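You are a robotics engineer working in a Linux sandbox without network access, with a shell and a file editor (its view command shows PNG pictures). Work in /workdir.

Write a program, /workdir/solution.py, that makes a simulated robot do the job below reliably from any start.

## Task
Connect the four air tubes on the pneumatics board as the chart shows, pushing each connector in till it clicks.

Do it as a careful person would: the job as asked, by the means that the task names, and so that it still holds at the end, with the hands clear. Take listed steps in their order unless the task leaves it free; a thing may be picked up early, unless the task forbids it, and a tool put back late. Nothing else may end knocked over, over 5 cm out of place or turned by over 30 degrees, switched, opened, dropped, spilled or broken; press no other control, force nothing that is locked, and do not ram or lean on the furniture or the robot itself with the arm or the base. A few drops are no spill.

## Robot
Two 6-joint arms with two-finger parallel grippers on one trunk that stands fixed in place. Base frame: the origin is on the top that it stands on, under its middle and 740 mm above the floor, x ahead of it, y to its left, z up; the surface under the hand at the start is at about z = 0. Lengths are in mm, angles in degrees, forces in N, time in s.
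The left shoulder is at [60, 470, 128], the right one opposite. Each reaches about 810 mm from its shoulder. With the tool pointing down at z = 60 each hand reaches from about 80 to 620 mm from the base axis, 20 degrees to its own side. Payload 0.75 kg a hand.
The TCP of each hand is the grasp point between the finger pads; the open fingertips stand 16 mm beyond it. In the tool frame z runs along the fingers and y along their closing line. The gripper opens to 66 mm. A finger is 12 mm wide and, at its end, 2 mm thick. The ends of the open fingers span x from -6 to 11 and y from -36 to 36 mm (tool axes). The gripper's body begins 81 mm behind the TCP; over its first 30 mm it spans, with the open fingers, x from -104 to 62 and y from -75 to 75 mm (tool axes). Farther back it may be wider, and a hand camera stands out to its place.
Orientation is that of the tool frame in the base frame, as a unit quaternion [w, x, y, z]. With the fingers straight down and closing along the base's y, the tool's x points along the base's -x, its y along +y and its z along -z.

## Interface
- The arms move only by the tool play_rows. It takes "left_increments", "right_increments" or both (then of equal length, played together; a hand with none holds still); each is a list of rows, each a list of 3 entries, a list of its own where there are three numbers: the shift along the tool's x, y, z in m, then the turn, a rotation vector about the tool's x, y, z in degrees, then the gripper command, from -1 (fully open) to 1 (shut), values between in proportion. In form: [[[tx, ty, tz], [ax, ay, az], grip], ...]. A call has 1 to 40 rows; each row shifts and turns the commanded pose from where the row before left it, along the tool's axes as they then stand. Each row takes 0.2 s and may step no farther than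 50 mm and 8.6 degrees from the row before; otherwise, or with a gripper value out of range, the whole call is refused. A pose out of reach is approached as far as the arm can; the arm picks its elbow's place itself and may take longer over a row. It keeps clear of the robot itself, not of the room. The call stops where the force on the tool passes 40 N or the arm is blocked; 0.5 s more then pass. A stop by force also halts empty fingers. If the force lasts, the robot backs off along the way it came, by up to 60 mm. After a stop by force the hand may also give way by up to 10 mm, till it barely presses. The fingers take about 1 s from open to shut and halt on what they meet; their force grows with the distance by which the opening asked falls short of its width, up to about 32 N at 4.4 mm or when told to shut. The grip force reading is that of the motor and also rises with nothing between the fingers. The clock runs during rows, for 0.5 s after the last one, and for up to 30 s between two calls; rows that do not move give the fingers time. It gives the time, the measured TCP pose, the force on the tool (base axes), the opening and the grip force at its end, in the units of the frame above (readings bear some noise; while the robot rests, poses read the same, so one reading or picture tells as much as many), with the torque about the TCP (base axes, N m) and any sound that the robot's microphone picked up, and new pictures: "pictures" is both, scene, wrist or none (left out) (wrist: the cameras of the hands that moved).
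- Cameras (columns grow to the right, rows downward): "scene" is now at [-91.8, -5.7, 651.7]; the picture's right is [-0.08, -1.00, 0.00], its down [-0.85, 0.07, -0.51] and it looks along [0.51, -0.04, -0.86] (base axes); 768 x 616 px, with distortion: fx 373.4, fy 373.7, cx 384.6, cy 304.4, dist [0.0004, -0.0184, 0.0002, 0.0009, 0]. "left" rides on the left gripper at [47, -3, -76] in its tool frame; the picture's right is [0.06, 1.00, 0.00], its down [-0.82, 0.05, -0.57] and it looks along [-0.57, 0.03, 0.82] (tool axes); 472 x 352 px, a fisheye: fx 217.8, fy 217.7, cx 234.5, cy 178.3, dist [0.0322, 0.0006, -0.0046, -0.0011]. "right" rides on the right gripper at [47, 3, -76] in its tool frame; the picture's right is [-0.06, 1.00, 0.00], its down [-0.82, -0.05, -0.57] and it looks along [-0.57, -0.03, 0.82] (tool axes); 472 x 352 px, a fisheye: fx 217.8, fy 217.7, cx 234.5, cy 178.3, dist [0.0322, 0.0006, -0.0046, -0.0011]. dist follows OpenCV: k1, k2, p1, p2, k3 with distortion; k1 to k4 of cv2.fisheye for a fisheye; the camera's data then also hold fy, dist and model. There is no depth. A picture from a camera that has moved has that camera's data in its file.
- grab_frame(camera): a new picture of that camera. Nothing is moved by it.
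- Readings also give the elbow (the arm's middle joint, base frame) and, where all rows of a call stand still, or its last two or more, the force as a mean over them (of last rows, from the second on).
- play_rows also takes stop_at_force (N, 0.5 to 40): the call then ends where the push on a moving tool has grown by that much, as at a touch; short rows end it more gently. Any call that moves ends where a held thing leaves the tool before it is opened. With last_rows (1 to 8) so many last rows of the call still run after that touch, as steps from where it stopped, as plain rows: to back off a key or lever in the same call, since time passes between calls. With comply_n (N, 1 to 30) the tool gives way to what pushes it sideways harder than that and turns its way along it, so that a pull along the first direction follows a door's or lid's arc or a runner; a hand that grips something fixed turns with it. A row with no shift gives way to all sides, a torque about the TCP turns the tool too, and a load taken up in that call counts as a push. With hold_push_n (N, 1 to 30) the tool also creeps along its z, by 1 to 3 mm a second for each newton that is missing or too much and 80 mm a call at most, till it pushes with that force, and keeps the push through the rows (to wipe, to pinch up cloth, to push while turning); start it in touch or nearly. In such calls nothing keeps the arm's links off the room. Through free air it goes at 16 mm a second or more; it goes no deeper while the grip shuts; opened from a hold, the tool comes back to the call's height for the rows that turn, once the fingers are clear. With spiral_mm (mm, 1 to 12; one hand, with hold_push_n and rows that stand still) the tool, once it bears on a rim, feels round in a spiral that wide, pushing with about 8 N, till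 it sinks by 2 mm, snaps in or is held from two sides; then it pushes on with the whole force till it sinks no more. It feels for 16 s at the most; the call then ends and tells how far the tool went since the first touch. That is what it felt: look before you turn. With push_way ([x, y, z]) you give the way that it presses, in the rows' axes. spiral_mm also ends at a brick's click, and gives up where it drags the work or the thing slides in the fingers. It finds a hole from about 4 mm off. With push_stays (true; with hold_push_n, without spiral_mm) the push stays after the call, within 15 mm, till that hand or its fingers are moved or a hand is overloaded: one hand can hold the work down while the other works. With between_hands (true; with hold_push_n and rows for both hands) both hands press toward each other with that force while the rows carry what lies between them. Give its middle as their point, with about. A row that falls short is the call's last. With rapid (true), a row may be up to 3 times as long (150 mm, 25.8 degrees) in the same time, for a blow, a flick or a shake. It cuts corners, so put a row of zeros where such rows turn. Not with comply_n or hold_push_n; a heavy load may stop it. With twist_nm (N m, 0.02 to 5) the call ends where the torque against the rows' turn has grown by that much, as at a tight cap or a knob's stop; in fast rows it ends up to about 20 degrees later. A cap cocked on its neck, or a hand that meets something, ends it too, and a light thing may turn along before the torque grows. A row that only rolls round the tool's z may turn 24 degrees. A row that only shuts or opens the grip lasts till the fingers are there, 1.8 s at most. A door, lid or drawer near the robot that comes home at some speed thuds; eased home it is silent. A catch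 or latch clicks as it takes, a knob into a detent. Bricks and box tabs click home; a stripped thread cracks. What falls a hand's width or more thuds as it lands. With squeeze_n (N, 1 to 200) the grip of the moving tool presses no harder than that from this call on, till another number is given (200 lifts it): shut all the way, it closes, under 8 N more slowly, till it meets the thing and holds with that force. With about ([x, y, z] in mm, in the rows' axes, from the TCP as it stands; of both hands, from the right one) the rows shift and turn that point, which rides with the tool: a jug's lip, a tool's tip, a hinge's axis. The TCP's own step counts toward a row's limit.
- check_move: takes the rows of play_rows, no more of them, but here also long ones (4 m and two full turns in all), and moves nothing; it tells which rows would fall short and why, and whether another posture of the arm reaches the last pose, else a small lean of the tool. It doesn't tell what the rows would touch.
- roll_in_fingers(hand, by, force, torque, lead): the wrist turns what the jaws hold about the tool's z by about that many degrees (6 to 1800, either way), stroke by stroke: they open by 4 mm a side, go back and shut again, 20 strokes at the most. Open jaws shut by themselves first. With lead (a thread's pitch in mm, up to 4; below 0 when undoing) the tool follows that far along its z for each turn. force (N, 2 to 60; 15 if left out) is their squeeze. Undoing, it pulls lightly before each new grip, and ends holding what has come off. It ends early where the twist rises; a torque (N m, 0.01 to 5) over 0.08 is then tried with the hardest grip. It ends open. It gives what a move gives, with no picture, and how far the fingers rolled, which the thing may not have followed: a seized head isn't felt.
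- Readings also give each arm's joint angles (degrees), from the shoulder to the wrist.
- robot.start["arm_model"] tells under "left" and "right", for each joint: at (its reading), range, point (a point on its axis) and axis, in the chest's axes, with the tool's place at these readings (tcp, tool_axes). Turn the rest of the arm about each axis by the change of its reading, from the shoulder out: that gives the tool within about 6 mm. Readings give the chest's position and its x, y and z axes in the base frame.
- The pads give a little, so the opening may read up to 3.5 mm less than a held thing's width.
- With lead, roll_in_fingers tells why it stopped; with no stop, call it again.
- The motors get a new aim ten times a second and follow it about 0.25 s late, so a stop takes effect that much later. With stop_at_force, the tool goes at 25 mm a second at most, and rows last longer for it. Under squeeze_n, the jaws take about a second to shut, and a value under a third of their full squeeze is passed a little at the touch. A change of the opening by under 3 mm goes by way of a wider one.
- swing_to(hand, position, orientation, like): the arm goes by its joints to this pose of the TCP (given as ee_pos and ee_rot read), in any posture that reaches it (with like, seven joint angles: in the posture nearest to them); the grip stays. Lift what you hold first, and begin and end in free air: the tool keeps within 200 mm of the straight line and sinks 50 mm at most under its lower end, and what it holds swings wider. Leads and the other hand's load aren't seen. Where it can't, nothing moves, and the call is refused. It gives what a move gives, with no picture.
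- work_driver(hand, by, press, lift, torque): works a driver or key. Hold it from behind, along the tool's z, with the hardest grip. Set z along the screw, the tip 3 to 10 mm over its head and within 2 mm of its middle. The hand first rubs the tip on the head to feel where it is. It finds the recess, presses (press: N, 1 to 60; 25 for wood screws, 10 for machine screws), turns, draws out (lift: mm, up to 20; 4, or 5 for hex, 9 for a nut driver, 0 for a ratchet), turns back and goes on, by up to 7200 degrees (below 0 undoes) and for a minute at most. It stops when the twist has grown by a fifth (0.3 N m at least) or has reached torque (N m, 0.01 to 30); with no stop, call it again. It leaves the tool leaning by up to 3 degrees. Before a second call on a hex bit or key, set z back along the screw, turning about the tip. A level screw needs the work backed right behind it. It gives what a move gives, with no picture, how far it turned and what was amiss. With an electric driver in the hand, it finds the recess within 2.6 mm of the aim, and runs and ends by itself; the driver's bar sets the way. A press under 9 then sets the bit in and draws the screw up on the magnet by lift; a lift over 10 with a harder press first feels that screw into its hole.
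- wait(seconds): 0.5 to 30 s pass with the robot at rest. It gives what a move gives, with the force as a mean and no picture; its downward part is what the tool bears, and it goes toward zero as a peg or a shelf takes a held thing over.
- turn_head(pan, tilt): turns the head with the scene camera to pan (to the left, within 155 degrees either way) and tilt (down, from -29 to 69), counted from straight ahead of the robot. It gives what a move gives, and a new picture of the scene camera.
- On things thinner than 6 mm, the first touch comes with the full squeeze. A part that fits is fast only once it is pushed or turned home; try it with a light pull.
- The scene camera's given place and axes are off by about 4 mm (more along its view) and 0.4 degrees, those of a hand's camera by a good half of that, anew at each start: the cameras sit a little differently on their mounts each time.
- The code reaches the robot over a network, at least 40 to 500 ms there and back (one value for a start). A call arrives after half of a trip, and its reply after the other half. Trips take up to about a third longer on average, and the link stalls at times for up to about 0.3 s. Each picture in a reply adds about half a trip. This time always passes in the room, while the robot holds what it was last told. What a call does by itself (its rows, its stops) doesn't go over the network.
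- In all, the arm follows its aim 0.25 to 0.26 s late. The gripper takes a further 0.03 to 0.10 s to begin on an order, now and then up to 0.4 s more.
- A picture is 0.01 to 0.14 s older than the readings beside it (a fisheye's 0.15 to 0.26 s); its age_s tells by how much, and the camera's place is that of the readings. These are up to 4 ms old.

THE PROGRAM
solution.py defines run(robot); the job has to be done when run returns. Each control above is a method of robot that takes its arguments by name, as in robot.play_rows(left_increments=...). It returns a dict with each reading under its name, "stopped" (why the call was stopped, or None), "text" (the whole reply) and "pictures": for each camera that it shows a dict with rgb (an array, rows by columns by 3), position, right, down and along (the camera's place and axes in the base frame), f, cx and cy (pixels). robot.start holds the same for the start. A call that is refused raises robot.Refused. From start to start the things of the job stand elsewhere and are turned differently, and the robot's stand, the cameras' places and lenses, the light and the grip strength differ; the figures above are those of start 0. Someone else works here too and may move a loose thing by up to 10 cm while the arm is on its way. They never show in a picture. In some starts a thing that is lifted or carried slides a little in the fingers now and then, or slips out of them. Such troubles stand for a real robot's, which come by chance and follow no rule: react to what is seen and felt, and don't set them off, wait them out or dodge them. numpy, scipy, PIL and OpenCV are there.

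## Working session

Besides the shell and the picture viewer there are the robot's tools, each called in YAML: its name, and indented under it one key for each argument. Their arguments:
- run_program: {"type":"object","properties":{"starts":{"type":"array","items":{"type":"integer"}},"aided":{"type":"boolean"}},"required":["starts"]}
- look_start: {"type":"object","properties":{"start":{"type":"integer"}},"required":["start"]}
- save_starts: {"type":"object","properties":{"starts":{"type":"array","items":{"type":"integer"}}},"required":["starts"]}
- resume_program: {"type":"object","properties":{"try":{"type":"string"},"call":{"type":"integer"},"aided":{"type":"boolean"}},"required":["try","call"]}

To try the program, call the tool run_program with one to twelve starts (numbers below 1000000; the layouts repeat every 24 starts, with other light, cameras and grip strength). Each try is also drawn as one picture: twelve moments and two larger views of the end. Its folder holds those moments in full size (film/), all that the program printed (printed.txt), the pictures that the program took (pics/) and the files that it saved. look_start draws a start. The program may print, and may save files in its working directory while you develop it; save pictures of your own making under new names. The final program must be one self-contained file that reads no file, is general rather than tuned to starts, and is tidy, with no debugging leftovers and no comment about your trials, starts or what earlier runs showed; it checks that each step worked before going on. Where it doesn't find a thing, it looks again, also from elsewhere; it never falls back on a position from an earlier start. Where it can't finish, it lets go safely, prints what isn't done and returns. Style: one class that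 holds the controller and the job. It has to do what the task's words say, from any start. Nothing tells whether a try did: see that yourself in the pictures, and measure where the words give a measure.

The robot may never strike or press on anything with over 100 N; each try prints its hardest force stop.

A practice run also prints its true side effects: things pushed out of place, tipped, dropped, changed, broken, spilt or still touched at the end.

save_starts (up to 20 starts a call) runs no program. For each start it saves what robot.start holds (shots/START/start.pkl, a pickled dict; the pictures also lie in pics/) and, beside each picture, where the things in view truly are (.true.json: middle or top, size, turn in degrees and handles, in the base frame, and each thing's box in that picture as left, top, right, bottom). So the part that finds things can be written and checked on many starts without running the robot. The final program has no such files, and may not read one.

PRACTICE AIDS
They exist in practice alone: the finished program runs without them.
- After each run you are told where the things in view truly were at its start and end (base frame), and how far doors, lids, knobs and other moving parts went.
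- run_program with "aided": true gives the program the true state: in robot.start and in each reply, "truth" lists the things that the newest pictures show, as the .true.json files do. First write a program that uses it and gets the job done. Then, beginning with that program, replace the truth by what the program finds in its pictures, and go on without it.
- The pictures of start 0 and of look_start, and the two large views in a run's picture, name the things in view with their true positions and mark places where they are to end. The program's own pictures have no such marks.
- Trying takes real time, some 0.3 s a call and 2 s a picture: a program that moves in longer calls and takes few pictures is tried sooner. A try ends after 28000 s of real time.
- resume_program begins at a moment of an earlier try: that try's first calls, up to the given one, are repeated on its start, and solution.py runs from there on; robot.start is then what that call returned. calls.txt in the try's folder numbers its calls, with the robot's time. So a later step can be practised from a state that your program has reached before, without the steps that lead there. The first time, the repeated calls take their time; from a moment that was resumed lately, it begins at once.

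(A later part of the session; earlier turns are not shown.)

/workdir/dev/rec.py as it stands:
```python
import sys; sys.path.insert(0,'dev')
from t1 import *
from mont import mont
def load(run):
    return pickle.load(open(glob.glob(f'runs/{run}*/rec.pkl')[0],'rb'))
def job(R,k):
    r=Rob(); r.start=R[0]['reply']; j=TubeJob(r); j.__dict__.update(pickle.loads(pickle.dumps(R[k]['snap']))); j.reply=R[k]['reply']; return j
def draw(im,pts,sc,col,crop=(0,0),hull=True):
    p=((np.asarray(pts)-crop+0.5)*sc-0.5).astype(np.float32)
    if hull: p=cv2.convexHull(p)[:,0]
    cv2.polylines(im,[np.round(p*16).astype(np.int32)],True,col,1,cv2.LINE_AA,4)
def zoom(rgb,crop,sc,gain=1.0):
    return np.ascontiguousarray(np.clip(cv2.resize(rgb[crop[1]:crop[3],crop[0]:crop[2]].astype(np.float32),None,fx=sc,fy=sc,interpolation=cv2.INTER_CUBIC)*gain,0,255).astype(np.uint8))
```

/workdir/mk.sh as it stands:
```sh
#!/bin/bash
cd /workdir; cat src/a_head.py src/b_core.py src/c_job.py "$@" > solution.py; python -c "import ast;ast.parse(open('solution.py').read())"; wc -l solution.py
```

```bash
cd /workdir && sed -n 1,420p src/c_job.py
```

```text
    # ------------------------------------------------------------------ what an arm can do

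    def strain(self, hand, place, axes):
        """How awkward a pose of the TCP is; infinite if it is out of reach or the hand would touch something."""
        joints = self.joints_for(hand, place, axes)
        if joints is None:
            return np.inf
        wrist = place - HAND_LENGTH * axes[:, 2]
        body = self.from_board(place + HAND_BODY @ axes.T)
        gaps = np.maximum(OBSTACLES[:, None, 0] - body, body - OBSTACLES[:, None, 1]).max(axis=2)
        before_chart = CHART_FOOT + body[:, 2] * np.tan(np.radians(CHART_LEAN)) - body[:, 0]
        from_trunk = np.linalg.norm(np.linspace(elbow_at(hand, joints), wrist, 8)[:, :2] - TRUNK, axis=1)
        margins = np.array([(REACH - 16.0 - np.linalg.norm(wrist - SHOULDERS[hand])) / 35.0,
                            (63.0 - joints[1]) / 6.0, (170.0 - joints[2]) / 6.0, (125.0 - abs(joints[3])) / 20.0,
                            (joints[4] - 8.0) / 8.0, (120.0 - joints[4]) / 6.0, (165.0 - abs(joints[5])) / 10.0,
                            (self.wall_gap(hand, joints) - 70.0) / 15.0, (from_trunk.min() - 88.0) / 15.0,
                            (gaps.min() - 6.0) / 8.0, (body[:, 2].min() - 20.0) / 12.0,
                            (before_chart.min() - 15.0) / 10.0, (body[:, 1].min() - WALL - 30.0) / 10.0])
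        if margins.min() < -0.4:
            return np.inf
        return 2.0 * np.exp(-margins).sum() + 8.0 * ramp(margins.min(), 0.15, -0.4)

    @staticmethod
    def grip_of(tilt, back=0.0):
        """How a connector sits in fingers that took it from the table with this tilt, so far behind its middle."""
        axes = attitude(0.0, tilt)
        drop = BODY[2] + (FINGERTIPS @ axes[2]).min()
        centre = np.array([2.5, 0.0, (drop - 2.5 * axes[2, 0]) / axes[2, 2]]) + (2.0 + back) * axes[0]
        return dict(tilt=tilt, back=back, centre=centre)

    @staticmethod
    def holding_pose(grip, centre, yaw, roll=0.0):
        """The pose of the TCP that puts a connector held this way level at a centre, heading along yaw."""
        axes = attitude(yaw, grip["tilt"], roll)
        return centre - axes @ grip["centre"], axes

    def plugging_pose(self, grip, tip, roll):
        return self.holding_pose(grip, tip - STEM[1] * self.inward(), self.state[2], roll)

    def table_cost(self, hand, grip, centre, yaw):
        """The strain of taking a connector from this place on the table, or of laying it there."""
        place, axes = self.holding_pose(grip, centre, yaw)
        to_rail = OBSTACLES[0, 0, 0] - self.from_board(place + FINGERTIPS @ axes.T)[:, 0].max()
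        return (max(self.strain(hand, place + height * UP, axes) for height in (0.0, 65.0))
                + 4.0 * ramp(to_rail, 2.0, -8.0) + abs(grip["tilt"] - TILTS[0]) / 25.0)

    def plug_cost(self, hand, grip, port):
        """The least strain of plugging into a port, and the roll about the port's axis that gives it."""
        def cost(roll):
            tips = [self.mouth(port) + depth * self.inward() for depth in (SEAT_DEPTH, -40.0)]
            return max(self.strain(hand, *self.plugging_pose(grip, tip, roll)) for tip in tips) + (roll / 30.0) ** 2

        least, roll = min((cost(roll), roll) for roll in ROLLS)
        lever = abs(self.mouth(port) - SHOULDERS[hand])[1]      # the waist gives way under a push on a long lever
        return least + 6.0 * ramp(lever, 440.0, 590.0), roll

    # ------------------------------------------------------------------ choosing the next step

    def open_ports(self, colour):
        """From left to right."""
        return [port for port in PORTS if self.wiring[port] == colour and port not in self.plugged]

    def clutter(self, view, colour, centre, yaw):
        """How much of other tubes the scene view shows where the fingers would stand, from 0 to 1."""
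        axes = turn("z", yaw)
        points = lattice(centre, axes[:, 0], np.arange(-26.0, 20.0, 2.0), axes[:, 1], np.arange(-16.0, 16.1, 2.0))
        paint = sample(view, self.foreign(view, colour), points) * (self.from_board(points)[..., 0] < -8.0)
        return ramp(paint.mean(), 0.01, 0.12)

    def under_loop(self, point, colour):
        """Whether a point lies where the tube of this colour hangs once it is plugged, or close to it."""
        x, y, _ = self.from_board(point)
        left, right = [PORTS[port] for port in PORTS if self.wiring[port] == colour]
        return x > -LOOP_DEPTH - 20.0 and right - 22.0 < y < left + 22.0

    def under_plugged(self, point):
        return any(self.under_loop(point, colour) for colour in COLOURS if not self.open_ports(colour))

    def in_the_way(self, connector, colour):
        """Whether a loose connector would get under the tube of another colour, or be dragged right through it."""
        x, y, _ = self.from_board(connector["centre"])
        goal = min((PORTS[port] for port in self.open_ports(connector["colour"])), key=lambda goal: abs(goal - y))
        between = [min(y, goal) < PORTS[port] < max(y, goal) for port in PORTS if self.wiring[port] == colour]
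        return self.under_loop(connector["centre"], colour) or (x > -LOOP_DEPTH - 20.0 and all(between))

    def best_order(self, loose):
        """The order of the tubes that leaves the fewest connectors in the way; a tube once begun comes first."""
        def cost(order):
            total = 0.0
            for place, colour in enumerate(order):
                ports = self.open_ports(colour)
                way = abs(np.mean([one["centre"][1] - self.mouth(port)[1] for one in loose[colour] for port in ports]))
                total += place * (way / 4000.0 + 10.0 * (len(ports) == 1))
                total += sum(self.in_the_way(one, colour) for later in order[place + 1:] for one in loose[later])
            return total

        return min(permutations(colour for colour in loose if loose[colour]), key=cost)

    def plug_costs(self, port):
        """For each hand and tilt, the strain of plugging into a port."""
        return {(hand, tilt): self.plug_cost(hand, self.grip_of(tilt), port)[0]
                for hand in self.calibrated for tilt in TILTS}

    def failures(self, step):
        """What speaks against a step because it, or another one with that connector, went wrong before."""
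        def likeness(other):
            same_grip = all(other["grip"][key] == step["grip"][key] for key in ("tilt", "back"))
            return 0.7 + 0.7 * (other["hand"] == step["hand"]) * (1.0 + 2.0 * same_grip) + 0.7 * (
                other["grip"]["back"] == step["grip"]["back"])

        return sum(likeness(other) for other in self.troubles if other["colour"] == step["colour"]
                   and np.linalg.norm(other["centre"] - step["centre"]) < 20.0)

    def best_step(self, view, connector, port, aside=False):
        """The least awkward way to take a connector to a port or, with aside, to lay it down somewhere else."""
        colour, centre, yaw = connector["colour"], connector["centre"], connector["yaw"]
        plugs, steps = self.plug_costs(port), []
        for back in (0.0, BEHIND_COLLAR):
            crowded = self.clutter(view, colour, centre - back * turn("z", yaw)[:, 0], yaw)
            for (hand, tilt), plug in plugs.items():
                step = dict(connector, port=port, hand=hand, grip=self.grip_of(tilt, back))
                cost = 3.0 * crowded + self.table_cost(hand, step["grip"], centre, yaw) + self.failures(step)
                steps.append(dict(step, aside=True, cost=cost + 4.5 + min(plugs.values()) + back / 10.0))
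                if not aside and not back:
                    steps.append(dict(step, aside=False, cost=cost + plug))
        return min(steps, key=lambda step: step["cost"])

    def tangling(self, connector, port, other):
        """What it costs to plug one end of a tube first: it may cross the other end, twist the tube or drag it."""
        mine, others = [(one["centre"] - 90.0 * turn("z", one["yaw"])[:, 0])[1] for one in (connector, other)]
        outward = 1.0 if port == self.open_ports(connector["colour"])[0] else -1.0
        away = other["centre"] - self.mouth(port)
        dragged = self.mouth(port) + away * min(1.0, TUBE_SPAN / np.linalg.norm(away))
        return (3.0 * ramp(away[1] * np.sign(connector["centre"][1] - other["centre"][1]), -20.0, 40.0)
                + 1.0 * (outward * (mine - others) < 0.0)
                + 3.0 * (self.under_plugged(dragged) and not self.under_plugged(other["centre"])))

    def steps_for(self, view, connectors):
        """The steps that the ends of one tube allow, each with a cost that includes the other end's."""
        ports = self.open_ports(connectors[0]["colour"])
        steps = {(rank, port): self.best_step(view, connector, port)
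                 for rank, connector in enumerate(connectors[:3]) for port in ports}
        for (rank, port), step in steps.items():
            cost = step["cost"] + 6.0 * max(0.0, 0.85 - step["score"]) + 4.0 * (rank >= len(ports))
            for (other_rank, other_port), other in steps.items():
                if other_rank == (0 if rank else 1) and other_port != port:
                    cost += 0.8 * min(other["cost"], 12.0) + self.tangling(step, port, other)
            yield dict(step, cost=cost)

    def plan(self, view, found):
        """The next step: to lay aside what is in the way of the next tube, else to take an end of that tube."""
        loose = {colour: connectors[:len(self.open_ports(colour))] for colour, connectors in found.items()}
        self.order = self.best_order(loose)
        for place, colour in enumerate(self.order):
            steps = [self.best_step(view, one, self.open_ports(later)[0], aside=True)
                     for later in self.order[place + 1:] for one in loose[later]
                     if self.in_the_way(one, colour) and self.shifted.count(later) < 4]
            for choice in (steps, self.steps_for(view, found[colour])):
                step = min(choice, key=lambda step: step["cost"], default=None)
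                if step and step["cost"] < 30.0:
                    return step
        return None

    def free_spot(self, hand, view, found, trapped=False):
        """A clear place where a hand can lay the held connector down, and from which it can be plugged later.

        With another tube trapped in the fingers, the place is nearby and no farther from the board.
        """
        colour, yaw, here = self.held["colour"], self.state[2], self.held_at(self.pose(hand))[0] * [1, 1, 0]
        anchors = [self.mouth(port) for port in self.plugged if self.wiring[port] == colour]
        earlier = self.order[:self.order.index(colour)]
        paths = [[PORTS[port] for port in self.open_ports(other)]
                 + [self.from_board(one["centre"])[1] for one in found[other][:len(self.open_ports(other))]]
                 for other in earlier]
        ends = sorted(found[colour][:2], key=lambda one: np.linalg.norm(one["centre"] - self.held["origin"]))
        plugs = [(other, self.grip_of(tilt), cost) for (other, tilt), cost in self.plug_costs(self.held["port"]).items()
                 if cost < np.inf and tilt in TILTS[:2]]

        def at_least(spot):
            cost = 5.0 * self.clutter(view, colour, spot, yaw) + np.linalg.norm(spot - here) / 70.0
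            cost += 1.5 * self.under_plugged(spot) + 10.0 * any(np.linalg.norm(spot - at) > 250.0 for at in anchors)
            cost += 12.0 * any(self.in_the_way(dict(colour=colour, centre=spot + 15.0 * self.inward()), other)
                               for other in earlier)
            x, y, _ = self.from_board(spot)
            cost += 2.5 * any(x > -LOOP_DEPTH - 30.0 and min(path) < y < max(path) for path in paths)
            for other in ends[1:2 - len(anchors)]:      # keep to this side of the tube's other leg
                left = turn("z", np.clip(other["yaw"], -30.0, 30.0))[:, 1]
                side = np.sign((self.held["origin"] - other["centre"]) @ left)
                cost += 5.0 * ramp(side * (spot - other["centre"]) @ left, 45.0, 20.0)
            return cost + 30.0 * trapped * ((spot - here) @ self.inward() < -5.0 or np.linalg.norm(spot - here) > 60.0)

        best = (np.inf, here + BODY[2] * UP)
        spots = [self.on_board([x, y, BODY[2]]) for x in range(-225, -59, 20) for y in range(-500, 61, 15)]
        for cost, spot in sorted(((at_least(spot), spot) for spot in spots), key=lambda pair: pair[0]):
            if cost < best[0]:
                cost += self.table_cost(hand, self.held, spot, yaw)
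            if cost < best[0]:
                cost += min([plug + self.table_cost(other, grip, spot, yaw) for other, grip, plug in plugs] + [15.0])
                best = min(best, (cost, spot), key=lambda pair: pair[0])
        return best[1]

    # ------------------------------------------------------------------ picking up and laying down

    def touch_down(self, hand, place, axes):
        """Lowers the hand to a pose and a little beyond, till it rests lightly on something."""
        forces = []

        def resting(track):
            forces.append(self.reply[hand + "_wrist_force"][2])
            steps = np.diff(track, prepend=track[0] - 0.8)
            excess = forces[-1] - np.median([force for force, step in zip(forces, steps) if step > 1.0] or [4.0])
            return track[-1] > 6.0 or excess > 9.0 or (excess > 2.8 and steps[-1] < 0.6)

        self.creep(hand, lambda depth: (place - depth * UP, axes), lambda: place[2] - self.pose(hand)[0][2],
                   2.6, resting)

    def look_again(self, views, connector):
        seen = self.fit_loose(views, connector)
        if seen["score"] < 0.35 or abs(wrap(seen["yaw"] - connector["yaw"])) > 30.0:
            raise Setback(f"the {connector['colour']} connector is not seen plainly")
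        return seen

    def locate(self, hand, connector, grip):
        """Finds a connector again with the hand camera, from one side and from straight behind."""
        self.opening[hand] = PICK_OPENING
        place, axes = self.holding_pose(grip, connector["centre"], connector["yaw"])
        lookouts = [place - axes @ [14.0 + grip["back"], side, 73.0] for side in (-40.0, 40.0)]
        self.move(hand, (min(lookouts, key=lambda at: self.strain(hand, at, axes)), axes), pictures="wrist")
        views = [self.look(hand)]
        found = [one if abs(wrap(one["yaw"] - connector["yaw"])) < 130.0
                 else dict(one, yaw=wrap(one["yaw"] + 180.0), mate=-one["mate"])
                 for one in self.find_connectors(views[0], connector["colour"], connector["centre"])]
        found = [one for one in found if np.linalg.norm(one["centre"] - connector["centre"]) < 30.0
                 and self.table_cost(hand, grip, one["centre"], one["yaw"]) < np.inf]
        if not found:
            raise Setback(f"the {connector['colour']} connector is not where it was seen")
        connector = min(found, key=lambda other: np.linalg.norm(other["centre"] - connector["centre"]))
        place, axes = self.holding_pose(grip, connector["centre"], connector["yaw"])
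        self.move(hand, (place + 55.0 * UP, axes), (place + 28.0 * UP, axes), step=15.0, pictures="wrist")
        views.append(self.look(hand))
        ray = (views[0]["origin"] - connector["centre"]) / (views[0]["origin"] - connector["centre"])[2]
        centre = max((connector["centre"] + height * ray for height in np.arange(-8.0, 20.0)),
                     key=lambda at: self.lies_along(views[1], connector["colour"], at, connector["yaw"],
                                                    connector["mate"]))
        return self.look_again(views, dict(connector, centre=centre))

    def finger_room(self, hand, connector, grip):
        """How far to the right and to the left of a connector the fingers can come down beside other things."""
        view, (place, axes) = self.look(hand), self.holding_pose(grip, connector["centre"], connector["yaw"])
        paint = np.max([view[colour] for colour in COLOURS], axis=0) * view["usable"]
        paint = cv2.morphologyEx(paint, cv2.MORPH_OPEN, np.ones((4, 4)))
        radius = TUBE[2] + 1.0 if grip["back"] else BODY[2]
        distances = np.arange(radius + 2.5, PICK_OPENING / 2 + 4.0)
        rooms = []
        for side in (-1.0, 1.0):
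            ground = lattice(place + 13.0 * axes[:, 2], side * axes[:, 1], distances, axes[:, 0], np.arange(-6.0, 12.0))
            taken = distances[sample(view, paint, ground).mean(axis=1) > 0.2]
            rooms.append(np.clip(min(taken, default=np.inf) - 3.5, radius + 1.0, PICK_OPENING / 2))
        return rooms

    def stand_over(self, hand, connector, grip):
        """Sets the open fingers down to both sides of a connector; gives how it lies between them."""
        right, left = self.finger_room(hand, connector, grip)
        grip, self.opening[hand] = dict(grip, centre=grip["centre"] + [0.0, (right - left) / 2, 0.0]), right + left
        for _ in range(3):
            place, axes = self.holding_pose(grip, connector["centre"], connector["yaw"])
            self.move(hand, (place + 12.0 * UP, axes), step=8.0)
            self.touch_down(hand, place - (connector["centre"][2] - BODY[2]) * UP, axes)
            stands, axes = self.pose(hand)
            view, floor = self.look(hand), (stands + FINGERTIPS @ axes.T)[:, 2].min()
            ray, height = view["origin"] - connector["centre"], connector["centre"][2] - floor
            if floor < 3.5 and min(height, connector["centre"][2]) < BODY[2] + 3.0:     # both are on the table
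                connector = dict(connector, centre=connector["centre"] + ray * (BODY[2] - height) / ray[2])
            connector = self.look_again([view], connector)
            ahead, aside, _ = (connector["centre"] - stands - axes @ grip["centre"]) @ turn("z", connector["yaw"])
            if -3.5 < ahead < 4.5 and abs(aside) < 4.5:
                return dict(grip, tilt=grip["tilt"] - connector["pitch"], origin=connector["centre"],
                            centre=(connector["centre"] - stands) @ axes * [1, 0, 1])
            self.move(hand, (stands + 22.0 * UP, axes), step=10.0)
        raise Setback("the fingers did not get round the connector")

    def crowding(self, hand):
        """The share of the gap between the shut fingertips in which another tube shows."""
        view, (place, axes) = self.look(hand), self.pose(hand)
        view = self.without(view, [cylinder(view, *self.held_at((place, axes)), (-17.0, -10.0, 6.0))])
        gap = lattice(place + 13.0 * axes[:, 2], axes[:, 0], np.arange(-6.0, 15.0), axes[:, 1], np.arange(-4.5, 5.0))
        others = self.foreign(view, self.held["colour"]) * view["usable"]
        return sample(view, cv2.morphologyEx(others, cv2.MORPH_OPEN, np.ones((5, 5))), gap).mean()

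    def pick(self, step):
        """Takes a connector from the table; true if another tube is trapped in the fingers with it."""
        hand = step["hand"]
        grip = self.stand_over(hand, self.locate(hand, step, step["grip"]), step["grip"])
        self.held = dict(grip, colour=step["colour"], port=step["port"])
        self.set_opening(hand, 0.0)
        self.check_hold(hand)
        place, axes = self.pose(hand)
        self.move(hand, (place + 35.0 * UP, axes), step=10.0, pictures="wrist")
        self.check_hold(hand)
        return self.crowding(hand) > 0.12

    def holds(self, hand):
        return self.held is not None and (1.2 if self.held["back"] else 9.0) < self.width(hand) < 13.5

    def check_hold(self, hand):
        if not self.holds(hand):
            raise Setback(f"the {hand} fingers do not hold the connector (opening {self.width(hand):.1f})")

    def held_at(self, pose, grip=None):
        """Centre and axis of the held connector when the TCP has this pose."""
        grip = grip or self.held
        return pose[0] + pose[1] @ grip["centre"], pose[1] @ attitude(0.0, grip["tilt"])[0]

    def tip(self, pose):
        centre, axis = self.held_at(pose)
        return centre + STEM[1] * axis

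    def fit_held(self, hand, view, mouth):
        """Measures how the connector sits in the fingers, before the mouth of a port."""
        self.check_hold(hand)
        view = self.without(view, [cylinder(view, mouth, self.inward(), (0.0, 5.0, RING_RADIUS + 1.0))])
        pose = self.pose(hand)

        def grip(guess):
            return dict(self.held, centre=self.held["centre"] + guess[:3] @ attitude(0.0, self.held["tilt"]),
                        tilt=self.held["tilt"] + 4.0 * guess[3])

        guess, score, _ = self.fit_body([view], self.held["colour"], lambda guess: self.held_at(pose, grip(guess)),
                                        np.array([2.5, 5.0, 2.5, 4.0]))
        if score < 0.35:
            raise Setback("the connector is not seen in the fingers")
        self.held = grip(guess)

    def carry(self, hand, place, axes, height, pictures="none"):
        """Takes the held connector to a pose at this height of the TCP."""
        start, start_axes = self.pose(hand)
        self.move(hand, (start * [1, 1, 0] + height * UP, start_axes), (place * [1, 1, 0] + height * UP, axes),
                  step=15.0)
        self.check_hold(hand)
        self.move(hand, (place, axes), step=12.0, pictures=pictures)

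    def lay_down(self, hand, spot):
        place, axes = self.holding_pose(self.held, spot, self.state[2])
        far = np.linalg.norm(place - self.pose(hand)[0]) > 80.0
        self.carry(hand, place + 12.0 * UP, axes, 90.0 if far else max(45.0, self.pose(hand)[0][2]))
        self.touch_down(hand, place, axes)
        self.let_go(hand)

    def relax(self, hand, pictures="none"):
        """Stops pressing."""
        self.move(hand, self.pose(hand), step=10.0, pictures=pictures, free=False)

    def let_go(self, hand):
        """Opens the fingers and draws them away, back and upward."""
        self.relax(hand)
        self.set_opening(hand, max(PICK_OPENING, self.opening[hand] or self.width(hand) + 6.0))
        self.held = None
        place, axes = self.pose(hand)
        clear = place - 20.0 * axes[:, 2] + 10.0 * UP
        self.move(hand, (clear, axes), (clear + max(0.0, 130.0 - clear[2]) * UP, axes), step=15.0)

    # ------------------------------------------------------------------ plugging

    def without(self, view, outlines):
        """The view with these outlines marked as not usable."""
        hidden = np.zeros_like(view["usable"])
        for outline in outlines:
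            cv2.fillConvexPoly(hidden, cv2.convexHull(np.round(outline).astype(np.int32)), 1.0)
        return dict(view, usable=view["usable"] * (1.0 - cv2.dilate(hidden, np.ones((3, 3)))))

    def fit_ring(self, hand, view, mouth, reach):
        """The middle of the blue ring, found within reach of a point and in the same upright plane."""
        centre, axis = self.held_at(self.pose(hand))
        view = self.without(view, [cylinder(view, centre, axis, part) for part in (BODY, STEM, TUBE)])
        board = turn("z", self.state[2])
        steps = np.arange(-reach - 9.0, reach + 9.1, 0.25)
        points = lattice(mouth, board[:, 1], steps, UP, steps)
        ray = (mouth - view["origin"]) @ board
        slant = -RING_DEPTH / 2 * ray[1:] / ray[0]
        across = np.stack(np.meshgrid(*2 * [np.arange(-9.0, 9.1, 0.25)], indexing="ij"), axis=-1)
        ring = np.float32(ramp(np.linalg.norm(across - slant, axis=-1) - RING_RADIUS, 0.9, -0.5)
                          * ramp(np.linalg.norm(across, axis=-1) - BORE_RADIUS, -0.7, 0.7))
        usable, blue = sample(view, view["usable"], points), sample(view, view["blue"], points)
        match = (cv2.matchTemplate(np.float32(2.0 * usable * blue), ring, cv2.TM_CCORR)
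                 - cv2.matchTemplate(usable, ring ** 2, cv2.TM_CCORR)) / (ring ** 2).sum()
        if match.max() < 0.12:
            raise Setback("the port is not seen")
        side, height = 0.25 * np.array(np.unravel_index(match.argmax(), match.shape)) - reach
        return mouth + side * board[:, 1] + height * UP

    def sight_mouth(self, hand, view, mouth, reach):
        """The point nearest to the expected mouth on the line of sight to its ring."""
        ray = self.fit_ring(hand, view, mouth, reach) - view["origin"]
        return view["origin"] + ray * (ray @ (mouth - view["origin"])) / (ray @ ray)

    def line_up(self, hand, mouth, roll):
        """With the tip some way before a port, measures the connector and the mouth again."""
        view = self.look(hand)
        mouth = self.sight_mouth(hand, view, mouth, 14.0)
        self.fit_held(hand, view, mouth)
        if self.strain(hand, *self.plugging_pose(self.held, mouth, roll)) == np.inf:
            raise Setback("the connector has turned too far in the fingers")
        self.move(hand, self.plugging_pose(self.held, mouth - 15.0 * self.inward(), roll), step=8.0, pictures="wrist")
        return self.sight_mouth(hand, self.look(hand), mouth, 6.0)

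    def depth(self, hand, mouth):
        return (self.tip(self.pose(hand)) - mouth) @ self.inward()

    def pressing(self, hand, force):
        """The change of the commanded joint angles that pushes the tip inward with this force."""
        slope = derivative(lambda joints: self.tip(self.true_pose(hand, joints, self.state)), self.read_joints(hand))
        return SOFTNESS * np.degrees(slope.T @ self.inward()) * force / 1000.0

    def pushes(self, hand, line, roll, lead, most):
        """Pushes the tip along a line till it clicks, harder where it does not go on; yields force and depths."""
        inward, track, force = self.inward(), [self.depth(hand, line)], 6.0
        while not self.clicked and force <= most and len(track) < 25:
            pose = self.plugging_pose(self.held, line + track[-1] * inward, roll)
            command = self.goal_joints(hand, *pose, self.read_joints(hand)) + lead + self.pressing(hand, force)
```

```bash
cd /workdir && sed -n 420,660p src/c_job.py; cat dev/dbg.py; cat dev/res.py; cat dev/x1.py; cat dev/l.sh; cat dev/ok.py
```

```text
            command = self.goal_joints(hand, *pose, self.read_joints(hand)) + lead + self.pressing(hand, force)
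            if np.linalg.norm(forward(hand, command)[0] - self.read_pose(hand)[0]) > LONGEST_LEAD:
                return
            self.play(hand, self.rows_to(hand, command, 4.0))
            track.append(self.depth(hand, line))
            if track[-1] > track[0] + 2.0 and force < 15.0:     # the bore leads the way now
                line = line + 0.5 * (self.tip(self.pose(hand)) - track[-1] * inward - line)
            yield force, track
            force += 2.5 if track[-1] - track[-2] < 1.2 else 0.0

    def insert(self, hand, aim, roll, doubt):
        """Steers the tip to the aim and pushes, no harder than the grip bears; true if it got into the bore.

        The mouth may lie beyond the aim by the doubt.
        """
        self.clicked, seal = False, np.inf
        lead = self.creep(hand, lambda depth: self.plugging_pose(self.held, aim + depth * self.inward(), roll),
                          lambda: self.depth(hand, aim), 2.0,
                          lambda track: track[-1] > doubt or (len(track) > 5 and track[-1] - track[-5] < 2.4))
        for force, track in self.pushes(hand, aim, roll, lead, PUSH_FORCE):
            seal = min(seal, track[-1]) if force > 15.0 else seal
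            if len(track) > 3 and track[-1] - track[-4] < 0.45 and track[-1] < 2.5 * doubt:
                return self.clicked
            if track[-1] > min(seal + 6.0, SEAT_DEPTH + 3.0 * doubt):       # the fingers slide
                break
        if not self.clicked:
            self.relax(hand, "wrist")
            self.fit_held(hand, self.look(hand), aim)
        return self.clicked or self.depth(hand, aim) > 4.5

    def push_home(self, hand, tip, roll):
        """Grips the tube behind a connector that sticks in its port, and pushes on the collar till it clicks."""
        self.held = dict(self.held, **self.grip_of(self.held["tilt"], BEHIND_COLLAR))
        self.move(hand, self.plugging_pose(self.held, tip - 3.0 * self.inward(), roll), step=6.0)
        self.move(hand, self.plugging_pose(self.held, tip, roll), step=6.0)
        self.set_opening(hand, 0.0)
        self.check_hold(hand)
        self.clicked = False
        for _, track in self.pushes(hand, self.tip(self.pose(hand)), roll, self.lag[hand], HOME_FORCE):
            if track[-1] > 20.0:
                break
        if not self.clicked:
            self.let_go(hand)
            raise Setback("the connector is in its port but did not click")

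    def secure(self, hand, port):
        """Tries a connector that has clicked with a light pull, and lets go of it."""
        self.relax(hand)
        seated, joints = self.depth(hand, self.mouth(port)), self.read_joints(hand)
        pull = joints + self.lag[hand] + self.pressing(hand, -PULL_FORCE)
        self.play(hand, self.rows_to(hand, pull, 4.0) + self.still(hand, 2))
        if self.depth(hand, self.mouth(port)) < seated - 6.0:
            raise Setback(f"the connector came out of port {port} again")
        self.plugged.add(port)
        self.learn(lambda state: self.tip(self.true_pose(hand, joints, state))
                   - self.on_board([SEAT_DEPTH, PORTS[port], PORT_HEIGHT], state), 4.0 if self.held["back"] else 1.5)
        self.let_go(hand)
        self.note(f"{self.wiring[port]} connector clicked into port {port}")

    def plug(self, hand, port):
        cost, roll = self.plug_cost(hand, self.held, port)
        if cost == np.inf:
            raise Setback(f"port {port} is out of reach with this grip")
        mouth, inward, doubt = self.mouth(port), self.inward(), 4.0
        self.carry(hand, *self.plugging_pose(self.held, mouth - 36.0 * inward, roll), 90.0, pictures="wrist")
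        for offset in SEARCH:
            mouth = self.line_up(hand, mouth, roll)
            if self.insert(hand, mouth + turn("z", self.state[2]) @ offset, roll, doubt):
                break
            mouth, doubt = mouth + (self.depth(hand, mouth) - 0.3) * inward, 2.0    # the tip stands on the rim
            mouth = self.fit_ring(hand, self.look(hand), mouth, 6.0)
            self.back_out(hand)
            self.move(hand, self.plugging_pose(self.held, mouth - 32.0 * inward, roll), step=8.0, pictures="wrist")
        else:
            raise Setback(f"the connector did not go into port {port}")
        if not self.clicked:
            tip = self.held_at(self.pose(hand))[0] + STEM[1] * inward
            self.set_opening(hand, PICK_OPENING)
            self.push_home(hand, tip, roll)
        self.secure(hand, port)

    def replug(self, hand, port, tilt):
        """Pushes home a connector that was found sticking in its port."""
        grip, board = self.grip_of(tilt, BEHIND_COLLAR), turn("z", self.state[2])
        tip, roll = self.mouth(port) + 9.0 * self.inward(), self.plug_cost(hand, self.grip_of(tilt), port)[1]
        place, axes = self.plugging_pose(grip, tip, roll)
        self.opening[hand] = PICK_OPENING
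        self.move(hand, (place + 80.0 * UP, axes), (place - 25.0 * axes[:, 2], axes), step=20.0, pictures="wrist")
        view = self.look(hand)

        def fit(side):
            return self.fit_body([view], self.wiring[port],
                                 lambda change: (tip + board @ (change + [-STEM[1], side, 0.0]), self.inward()),
                                 np.array([0.3, 0.1, 0.8])) + (side,)

        change, score, _, side = max(map(fit, (-6.0, 0.0, 6.0)), key=lambda result: result[1])
        if score < 0.35:
            raise Setback(f"no connector is seen in port {port}")
        self.held = dict(grip, colour=self.wiring[port], port=port, origin=tip)
        self.push_home(hand, tip + board @ (change + [0.0, side, 0.0]), roll)
        self.secure(hand, port)

    def back_out(self, hand):
        """Draws the held connector's tip straight back, clear of the ports."""
        for _ in range(6):
            place, axes = self.pose(hand)
            if self.from_board(self.tip((place, axes)))[0] < -12.0:
                return
            self.move(hand, (place - 12.0 * self.inward(), axes), step=5.0, free=False)

    # ------------------------------------------------------------------ the job

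    def survey(self):
        """Finds the board and reads the chart, turning the head if need be."""
        pan, tilt = self.reply["head pan, tilt"]
        for left, down in [(0, 0), (0, -10), (-15, -5), (12, -5), (0, -20)]:
            if left or down:
                self.reply = self.robot.turn_head(pan=pan + left, tilt=tilt + down)
            view = self.look("scene")
            if self.find_board(view) and self.read_chart(view):
                return True
        return False

    def calibrate(self, hand, rise):
        """Shows the ports to a hand camera from several sides, to learn the errors of that arm."""
        sightings = []
        for x, y, z, yaw, tilt in LOOKOUTS[hand]:
            pose = self.on_board([x, y, z + rise]), attitude(self.state[2] + yaw, tilt)
            if self.strain(hand, *pose) < np.inf:
                self.move(hand, pose, pictures="wrist")
                sightings.append((self.look(hand), self.read_joints(hand)))
        if sightings:
            self.learn_mount(hand, [view for view, _ in sightings])
        for view, joints in sorted(sightings, key=lambda sighting: -len(self.ring_spots(sighting[0]))):
            if self.sight_rail(hand, view, joints):
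                self.calibrated.add(hand)

    def park(self, hand):
        self.move(hand, self.true_pose(hand, inverse(hand, *self.home[hand]), self.state), step=40.0)

    def attempt(self, hand, action, lay_down=None):
        """Runs an action and parks the hand; after a setback it lays down or lets go of what it has first."""
        try:
            action()
            self.park(hand)
            return True
        except (Setback, self.robot.Refused) as setback:
            self.note(str(setback))
        for first in (True, False, False):
            try:
                if first and lay_down and self.holds(hand):
                    self.back_out(hand)
                    lay_down()
                else:
                    self.let_go(hand)
                self.park(hand)
                break
            except (Setback, self.robot.Refused) as setback:
                self.note(str(setback))
        return False

    def seated(self, view, port):
        """How plainly the scene view shows the right connector at a port, from 0 to 1."""
        board = turn("z", self.state[2])
        points = lattice(self.mouth(port), board[:, 0], np.arange(-26.0, -3.0, 2.0), board[:, 1], np.arange(-8.0, 8.1))
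        return sample(view, view[self.wiring[port]], points).max(axis=1).mean()

    def search(self, hand, found):
        """Looks over the table with a hand camera, for the connectors that the scene view does not show."""
        for y in np.arange(60.0, -500.0, -135.0):
            pose = self.on_board([-90.0, y, 170.0]), attitude(self.state[2], 15.0)
            if self.strain(hand, *pose) < np.inf:
                self.move(hand, pose, pictures="wrist")
                view = self.look(hand)
                for colour, known in found.items():
                    for one in self.find_connectors(view, colour) if len(known) < len(self.open_ports(colour)) else []:
                        if all(np.linalg.norm(one["centre"] - other["centre"]) > 25.0 for other in known):
                            known.append(one)

    def take(self, step, view, found):
        """Picks a connector up, and plugs it or lays it down at a better place."""
        hand, colour = step["hand"], step["colour"]
        trapped = self.pick(step)
        shallow = (step["grip"]["centre"] - self.held["centre"]) @ attitude(0.0, step["grip"]["tilt"])[2] > 4.5
        if step["aside"] or trapped or (shallow and self.shifted.count(colour) < 5):
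            self.shifted.append(colour)
            self.lay_down(hand, self.free_spot(hand, view, found, trapped))
            self.note(f"{colour} connector laid down at a better place")
        else:
            self.plug(hand, step["port"])

    def advance(self, view):
        """Takes one connector a step further; false if there is nothing more to try."""
        for port in PORTS:
            if port not in self.plugged and self.seated(view, port) > 0.48 and self.pushed.count(port) < 3:
                plugs = self.plug_costs(port)
                hand, tilt = min(plugs, key=lambda way: plugs[way] + abs(way[1] - TILTS[self.pushed.count(port)]) / 5.0)
                self.pushed.append(port)
                self.attempt(hand, lambda: self.replug(hand, port, tilt))
                return True
        found = {colour: self.find_connectors(view, colour) for colour in COLOURS if self.open_ports(colour)}
        for hand in sorted(self.calibrated, reverse=True):
            if not all(found.values()):
                self.attempt(hand, lambda: self.search(hand, found))
        step = self.plan(view, found)
        if step and not self.attempt(step["hand"], lambda: self.take(step, view, found),
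                                     lambda: self.lay_down(step["hand"], self.free_spot(step["hand"], view, found))):
            self.troubles.append(step)
        return step is not None

    def run(self):
        if not self.survey():
            print("Not done: the board or its chart was not found, so no tube is connected.")
            return
        for hand in HANDS:
            for rise in (0.0, 40.0):
                if hand not in self.calibrated:
                    self.attempt(hand, lambda: self.calibrate(hand, rise))
        steps_left, idle = MOST_STEPS if self.calibrated else 0, 0
        while True:
            view = self.look("scene")
            self.plugged = {port for port in self.plugged if self.seated(view, port) > 0.35}
            if len(self.plugged) == len(PORTS) or steps_left == 0 or idle == 3:
                break
            steps_left, idle = steps_left - 1, 0 if self.advance(view) else idle + 1
            self.reply = self.robot.wait(seconds=0.5)
        missing = [f"{colour} at {port}" for port, colour in self.wiring.items() if port not in self.plugged]
        print("Not done: " + ", ".join(missing) if missing else "All four tubes are connected.")


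def run(robot):
    TubeJob(robot).run()


import pickle, time, traceback, inspect
np.set_printoptions(suppress=True, linewidth=200, precision=1)
class Dbg(TubeJob):
    def __init__(s, robot):
        s.out = open('out.txt', 'w', buffering=1); s.rec = []; s.truth = robot.start.get('truth'); s.plays = []
        super().__init__(robot)
    def log(s, *a): print('%6.1f' % s.reply['t'], *a, file=s.out)
    def note(s, text): s.log('NOTE', text); super().note(text)
    def snap(s): return {k: pickle.loads(pickle.dumps(v)) for k, v in s.__dict__.items() if k not in ('robot', 'out', 'rec', 'reply', 'truth', 'plays', 'play')}
    def force(s, hand): return np.array(s.reply[hand + '_wrist_force'])
    def play(s, hand, rows, pictures='none', **o):
        try: super().play(hand, rows, pictures, **o)
        finally:
            if s.reply.get('truth'): s.truth = s.reply['truth']
            if s.reply.get('heard'): s.log('   heard', s.reply['heard'])
            st = [f.function for f in inspect.stack(0)[1:5]]
            s.plays.append((s.reply['t'], hand, st, inverse(hand, *s.aim[hand]), s.read_joints(hand), s.force(hand), s.lag[hand].copy(), s.heading[hand].copy(), s.width(hand)))
    def look(s, camera):
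        v = super().look(camera); tag = inspect.stack(0)[1].function
        if tag != 'finger_room': s.rec.append(dict(tag=tag, camera=camera, reply={k: x for k, x in s.reply.items() if k != 'text'}, snap=s.snap()))
        return v
    def conn(s, colour, near):
        T = s.truth or []; T = T['things'] if isinstance(T, dict) else T
        T = [t for t in T if t['name'] == colour + ' connector']
        if not T: return ''
        t = min(T, key=lambda t: np.linalg.norm(np.array(t['centre']) - near)); return 'TRUE%s y%d t%d' % (np.array(t['centre']) - near, wrap(t['yaw'] + 90), t['tilt'])
    def sight_rail(s, hand, view, joints):
        n = super().sight_rail(hand, view, joints); s.log('rail', hand, n, len(s.ring_spots(view)), s.state[:3], *s.arm_errors(hand, s.state)); return n
    def learn_mount(s, hand, views):
        m = s.mount[hand][0].copy(); super().learn_mount(hand, views); s.log('mount', hand, s.mount[hand][0] - m)
    def plan(s, view, found):
        p = super().plan(view, found)
        if p: s.log('#%d PLAN' % (len(s.rec) - 1), p['colour'], p['centre'][:2], 'yaw %d sc %.2f clut %.2f cost %.1f' % (p['yaw'], p['score'], s.clutter(view, p['colour'], p['centre'], p['yaw']), p['cost']), p['port'], p['hand'], p['grip']['tilt'], 'TUBE' * bool(p['grip']['back']), 'ASIDE' * p['aside'], ''.join(c[:3] for c in s.order))
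        return p
    def look_again(s, views, c):
        r = super().look_again(views, c); s.log(' #%d again%d' % (len(s.rec) - 1, len(views)), r['centre'], r['centre'] - c['centre'], 'yaw %d->%d p%d sc %.2f cov %.2f' % (c['yaw'], r['yaw'], r['pitch'], r['score'], r['covered']), s.conn(c['colour'], r['centre'] + 4 * turn('z', r['yaw'])[:, 0])); return r
    def touch_down(s, hand, place, axes):
        n = len(s.plays); super().touch_down(hand, place, axes); s.log('  touch', s.pose(hand)[0] - place, len(s.plays) - n, 'F%d' % s.force(hand)[2])
    def seated(s, view, port):
        r = super().seated(view, port)
        if (r < 0.5) == (port in s.plugged): s.log('  seated', port, '%.2f' % r)
        return r
    def free_spot(s, *a):
        r = super().free_spot(*a); s.log('  spot', r); return r
    def crowding(s, *a):
        r = super().crowding(*a); s.log('  crowding %.3f' % r); return r
    def finger_room(s, *a):
        r = super().finger_room(*a)
        if min(r) < 12.4: s.log('  room', np.array(r), 'mate', a[1]['mate'])
        return r
    def fit_body(s, *a):
        r = super().fit_body(*a); s.lastfit = r; return r
    def fit_held(s, hand, view, mouth):
        h = s.held
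        try: super().fit_held(hand, view, mouth)
        finally:
            c, a = s.held_at(s.pose(hand))
            s.log(' #%d held' % (len(s.rec) - 1), h['centre'], '->', s.held['centre'], 'tilt %.0f->%.0f sc %.2f w %.1f' % (h['tilt'], s.held['tilt'], s.lastfit[1], s.width(hand)), 't%d' % (90 + np.degrees(np.arcsin(a[2]))), s.conn(h['colour'], c + 4 * a))
    def fit_ring(s, hand, view, mouth, reach):
        r = super().fit_ring(hand, view, mouth, reach); s.log(' #%d ring' % (len(s.rec) - 1), r - mouth, 'tip-ring', s.tip(s.pose(hand)) - r); return r
    trace = []
    def depth(s, hand, mouth):
        d = super().depth(hand, mouth); s.trace = s.trace + [(*(s.tip(s.pose(hand)) - mouth), s.force(hand)[0])]; return d
    def tr(s): return ' '.join('%.1f(%.0f)' % (t[0], -t[3]) + ('[%.1f,%.1f]' % t[1:3] if k % 4 == 0 else '') for k, t in enumerate(s.trace) if t[0] > -7)
    def insert(s, *a):
        s.trace = []; r = super().insert(*a); s.log('  insert roll', a[2], r, s.clicked, s.tr()); return r
    def push_home(s, *a):
        s.trace = []
        try: super().push_home(*a)
        finally: s.log('  home', s.clicked, s.tr())
    def secure(s, *a):
        s.trace = []
        try: super().secure(*a)
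        finally: s.log('  pull', s.tr())
    def save(s): pickle.dump(s.rec, open('rec.pkl', 'wb')); pickle.dump(s.plays, open('plays.pkl', 'wb'))


def run(robot):
    job = Dbg(robot)
    try: job.run()
    except Exception: traceback.print_exc(file=job.out); raise
    finally: job.save()

def restore(robot, run, k):
    R = pickle.load(open(f'/workdir/runs/{run}/rec.pkl', 'rb'))
    start = robot.start
    class First: pass
    first = First(); first.start = R[0]['reply']
    if 'right' not in first.start['pictures']: first.start = pickle.load(open('/workdir/shots/0/start.pkl', 'rb'))
    job = Dbg(first); job.robot = robot; job.__dict__.update(R[k]['snap']); job.reply = start; job.rec.append(R[0])
    return job
def shot(job, hand, name):
    from PIL import Image
    job.reply = dict(job.reply, pictures={})
    Image.fromarray(job.picture(hand)['rgb']).save(name + '.png')
def where(job, name):
    from PIL import Image
    r = job.robot.grab_frame(camera='scene'); Image.fromarray(r['pictures']['scene']['rgb']).save(name + '.png')
    T = r.get('truth') or []; T = T['things'] if isinstance(T, dict) else T
    job.log(name, ' '.join('%s%s y%d t%d' % (t['name'][:3], np.round(job.from_board(np.array(t['centre']))), wrap(t['yaw'] + 90), t['tilt']) for t in T if t['name'].endswith('connector')))
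def run(robot):
    job = restore(robot, '020_start28', 7); hand = 'right'
    view = job.look('scene'); c = min(job.find_connectors(view, 'black')[:2], key=lambda c: c['centre'][1])
    job.pick(dict(c, hand=hand, grip=job.grip_of(30.0), port='B'))
    P = lambda x, y, z, yaw=0.0: (job.on_board([x, y, z]), attitude(yaw, 30.0))
    x, y, _ = job.from_board(job.pose(hand)[0])
    job.move(hand, P(x, y, 200), P(-60, -350, 375), step=20.0)
    job.set_opening(hand, 30.0); print(job.reply.get('heard')); job.park(hand); print(job.reply.get('heard')); where(job, 'b')
    job.save()
#!/bin/bash
# l.sh run from to [pattern]
awk -v a=$2 -v b=$3 '$1>=a && $1<=b' runs/$1*/out.txt | grep -E "${4:-.}" | sed -E 's/ +/ /g; s/\[ /[/g; s/ \]/]/g; s/; the commanded.*//; s/the force on the tool changed by as much as was asked/SNAG/' | cut -c1-${W:-210}
import sys,glob,re
# summary of notes per run dir
for d in sorted(glob.glob(f'runs/{sys.argv[1]}*')):
    t=open(d+'/printed.txt').read().strip().split('\n')
    odd=[l for l in t if 'clicked into' not in l and 'better place' not in l]
    print(d[5:],len(t),'|',' ; '.join(l[:70] for l in odd)[:400])
```

```bash
cd /workdir && ls runs | tail -30; ls v; cat dev/t4.py; cat dev/t6.py; nproc; free -g
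```

```text
011_start0
012_start0
013_start0
013_start5
014_start0
014_start12
015_start0
015_start12
015_start19
015_start22
016_start22
017_start22
018_start22
019_start0
019_start10
019_start19
019_start21
019_start22
019_start4
020_start27
020_start28
020_start30
020_start32
020_start34
020_start37
020_start38
020_start45
021_start28
022_start28
023_start28
a.png
b.png
c.png
left.png
m.png
m1.png
o.txt
right.png
import sys; sys.path.insert(0,'dev')
from t1 import *
for s in range(24):
    r=Rob(); r.start=pickle.load(open(f'shots/{s}/start.pkl','rb')); j=TubeJob(r); j.survey(); j.calibrated={'left','right'}
    v=j.look('scene'); t0=time.time()
    found={c:j.find_connectors(v,c) for c in COLOURS}
    p=j.plan(v,found); t1=time.time(); o=''
    if p['aside']:
        j.held=dict(p['grip'],colour=p['colour'],port=p['port'],origin=p['centre']); pose=j.holding_pose(j.held,p['centre'],p['yaw']); j.pose=lambda h:pose
        o=np.round(j.from_board(j.free_spot(p['hand'],v,found))[:2])
    print(s,np.round(j.state[:2]),' '.join(c[:3] for c in j.order),'|',p['colour'],np.round(j.from_board(p['centre'])[:2]),'%d'%p['yaw'],p['port'],p['hand'],p['grip']['tilt'],p['grip']['back'],'%.1f'%p['cost'],o,'%.1f %.1fs'%(t1-t0,time.time()-t1))
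import sys; sys.path.insert(0,'dev')
from t1 import *
from rec import mont
ims=[];L=[]
for s in range(24):
    r=Rob(); r.start=pickle.load(open(f'shots/{s}/start.pkl','rb')); j=TubeJob(r); j.survey()
    v=j.look('scene')
    pts=j.on_board(lattice(np.array([0,0,4.]),[1,0,0],np.arange(20,-350,-1.7),[0,1,0],np.arange(110,-590,-1.9)))
    ims.append(np.clip(sample(v,v['rgb'],pts)*1.25,0,255).astype(np.uint8)); L.append(str(s))
mont(ims,'v/m.png',4,1.0,None,L)
2
               total        used        free      shared  buff/cache   available
Mem:               3           0           3           0           0           3
Swap:              0           0           0
```

```bash
cd /workdir && ./mk.sh dev/dbg.py && cat dev/t1.py | head -20 && python dev/t6.py && python dev/t4.py
```

```text
1426 solution.py
import sys,pickle,json,glob,time,numpy as np
src=open('src/a_head.py').read()+open('src/b_core.py').read()+open('src/c_job.py').read(); exec(src)
np.set_printoptions(suppress=True,linewidth=200,precision=2)
class Rob: pass
def truth(T,colour,flip=True):
    out=[]; T=T['things'] if isinstance(T,dict) else T
    for t in T:
        if t['name']==colour+' connector':
            t=dict(t); t['yaw']=t['yaw']-180 if flip and abs(wrap(t['yaw']+90))>120 else t['yaw']; a=turn('z',t['yaw']+90)[:,0]; out.append((np.array(t['centre'])-4*a,t['yaw']+90))
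    return out
if __name__=='__main__':
  E=[]
  for s in range(24):
    r=Rob(); r.start=pickle.load(open(f'shots/{s}/start.pkl','rb')); j=TubeJob(r); t0=time.time()
    v=j.look('scene'); ok=j.find_board(v); t1=time.time(); ch=j.read_chart(v); t2=time.time()
    T=json.load(open(glob.glob(f'shots/{s}/pics/*scene.true.json')[0])); o=''
    for c in COLOURS:
        F=j.find_connectors(v,c); o+=' | '+c[:3]
        for f in F:
            d,tc,ty=min((np.linalg.norm((f['centre']-x)[:2]),tuple(x),y) for x,y in truth(T,c))
0 [419. 107.] yel bla red blu | blue [-79. -12.] 11 P2 left 30.0 0.0 6.0 [-205.  -35.] 0.5 0.5s
1 [417. 106.] yel bla red blu | blue [-109.  -29.] -28 P2 left 30.0 0.0 6.4 [-205.  -65.] 0.5 0.5s
2 [381. 101.] yel bla red blu | blue [-120.  -11.] -34 P2 left 30.0 0.0 5.4 [-205.   25.] 0.7 0.5s
3 [469.  55.] yel bla red blu | blue [-48.   6.] 11 P2 left 30.0 0.0 5.8 [-205.  -20.] 0.6 0.6s
4 [379. 108.] bla red yel blu | black [-102. -306.] 22 4 right 30.0 0.0 1.9  0.6 0.0s
5 [423. 102.] yel bla red blu | red [-59. -81.] 13 2 right 30.0 0.0 6.2 [-205. -125.] 0.6 0.5s
6 [429.  99.] yel bla red blu | blue [-128.    4.] 29 P2 left 30.0 0.0 5.7 [-205.  -50.] 0.4 0.5s
7 [417. 109.] yel red blu bla | blue [-101.  -51.] 11 P2 left 30.0 0.0 5.8 [-205.  -80.] 0.5 0.5s
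8 [430.  99.] yel bla red blu | blue [-81. -50.] 4 P2 left 30.0 0.0 5.9 [-205.  -80.] 0.5 0.5s
9 [429. 100.] yel bla red blu | blue [-93. -37.] 14 P2 left 30.0 0.0 5.6 [-205.  -65.] 0.4 0.5s
10 [423.  46.] yel bla red blu | red [-38. -94.] -25 2 left 38.0 0.0 7.8 [-205.  -20.] 0.5 0.5s
11 [425. 102.] yel bla red blu | red [-36. -54.] 1 2 left 30.0 0.0 6.9 [-205.  -65.] 0.6 0.5s
12 [426. 106.] yel bla red blu | blue [-124.  -54.] -24 P2 left 30.0 0.0 6.4 [-205.  -20.] 0.4 0.5s
13 [429.  98.] yel bla red blu | blue [-84.   9.] 22 P2 left 30.0 0.0 5.5 [-205.  -35.] 0.7 0.6s
14 [421. 103.] yel bla red blu | blue [-41. -68.] 28 P2 right 30.0 0.0 6.4 [-205. -155.] 0.8 0.5s
15 [419. 108.] yel red bla blu | blue [-119.  -91.] 24 P2 right 30.0 0.0 5.9 [-205. -125.] 0.4 0.5s
16 [415. 103.] yel bla red blu | blue [-76. -39.] -7 P2 left 30.0 0.0 5.4 [-205.  -20.] 0.4 0.5s
17 [424. 100.] yel bla red blu | blue [-110.  -26.] 2 P2 left 30.0 0.0 5.7 [-205.  -65.] 0.5 0.5s
18 [426. 109.] yel bla red blu | blue [-122.  -81.] 32 P2 right 30.0 0.0 5.8 [-205. -125.] 0.6 0.4s
19 [463.  54.] yel bla red blu | blue [-73. -12.] -15 P2 left 30.0 0.0 5.4 [-205.  -20.] 0.5 0.5s
20 [459.  60.] yel bla red blu | blue [-146.  -61.] 0 P2 right 30.0 0.0 5.5 [-205.  -65.] 0.4 0.4s
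21 [371.  65.] yel bla red blu | blue [-115.  -80.] 29 P2 right 30.0 0.0 5.2 [-205. -185.] 0.5 0.4s
22 [370. 103.] yel bla red blu | blue [-65. -13.] -15 P2 left 30.0 0.0 6.7 [-205.  -50.] 0.5 0.5s
23 [434. 109.] yel bla red blu | blue [-187. -101.] 0 P2 left 30.0 0.0 5.9 [-205.  -80.] 0.4 0.5s
```

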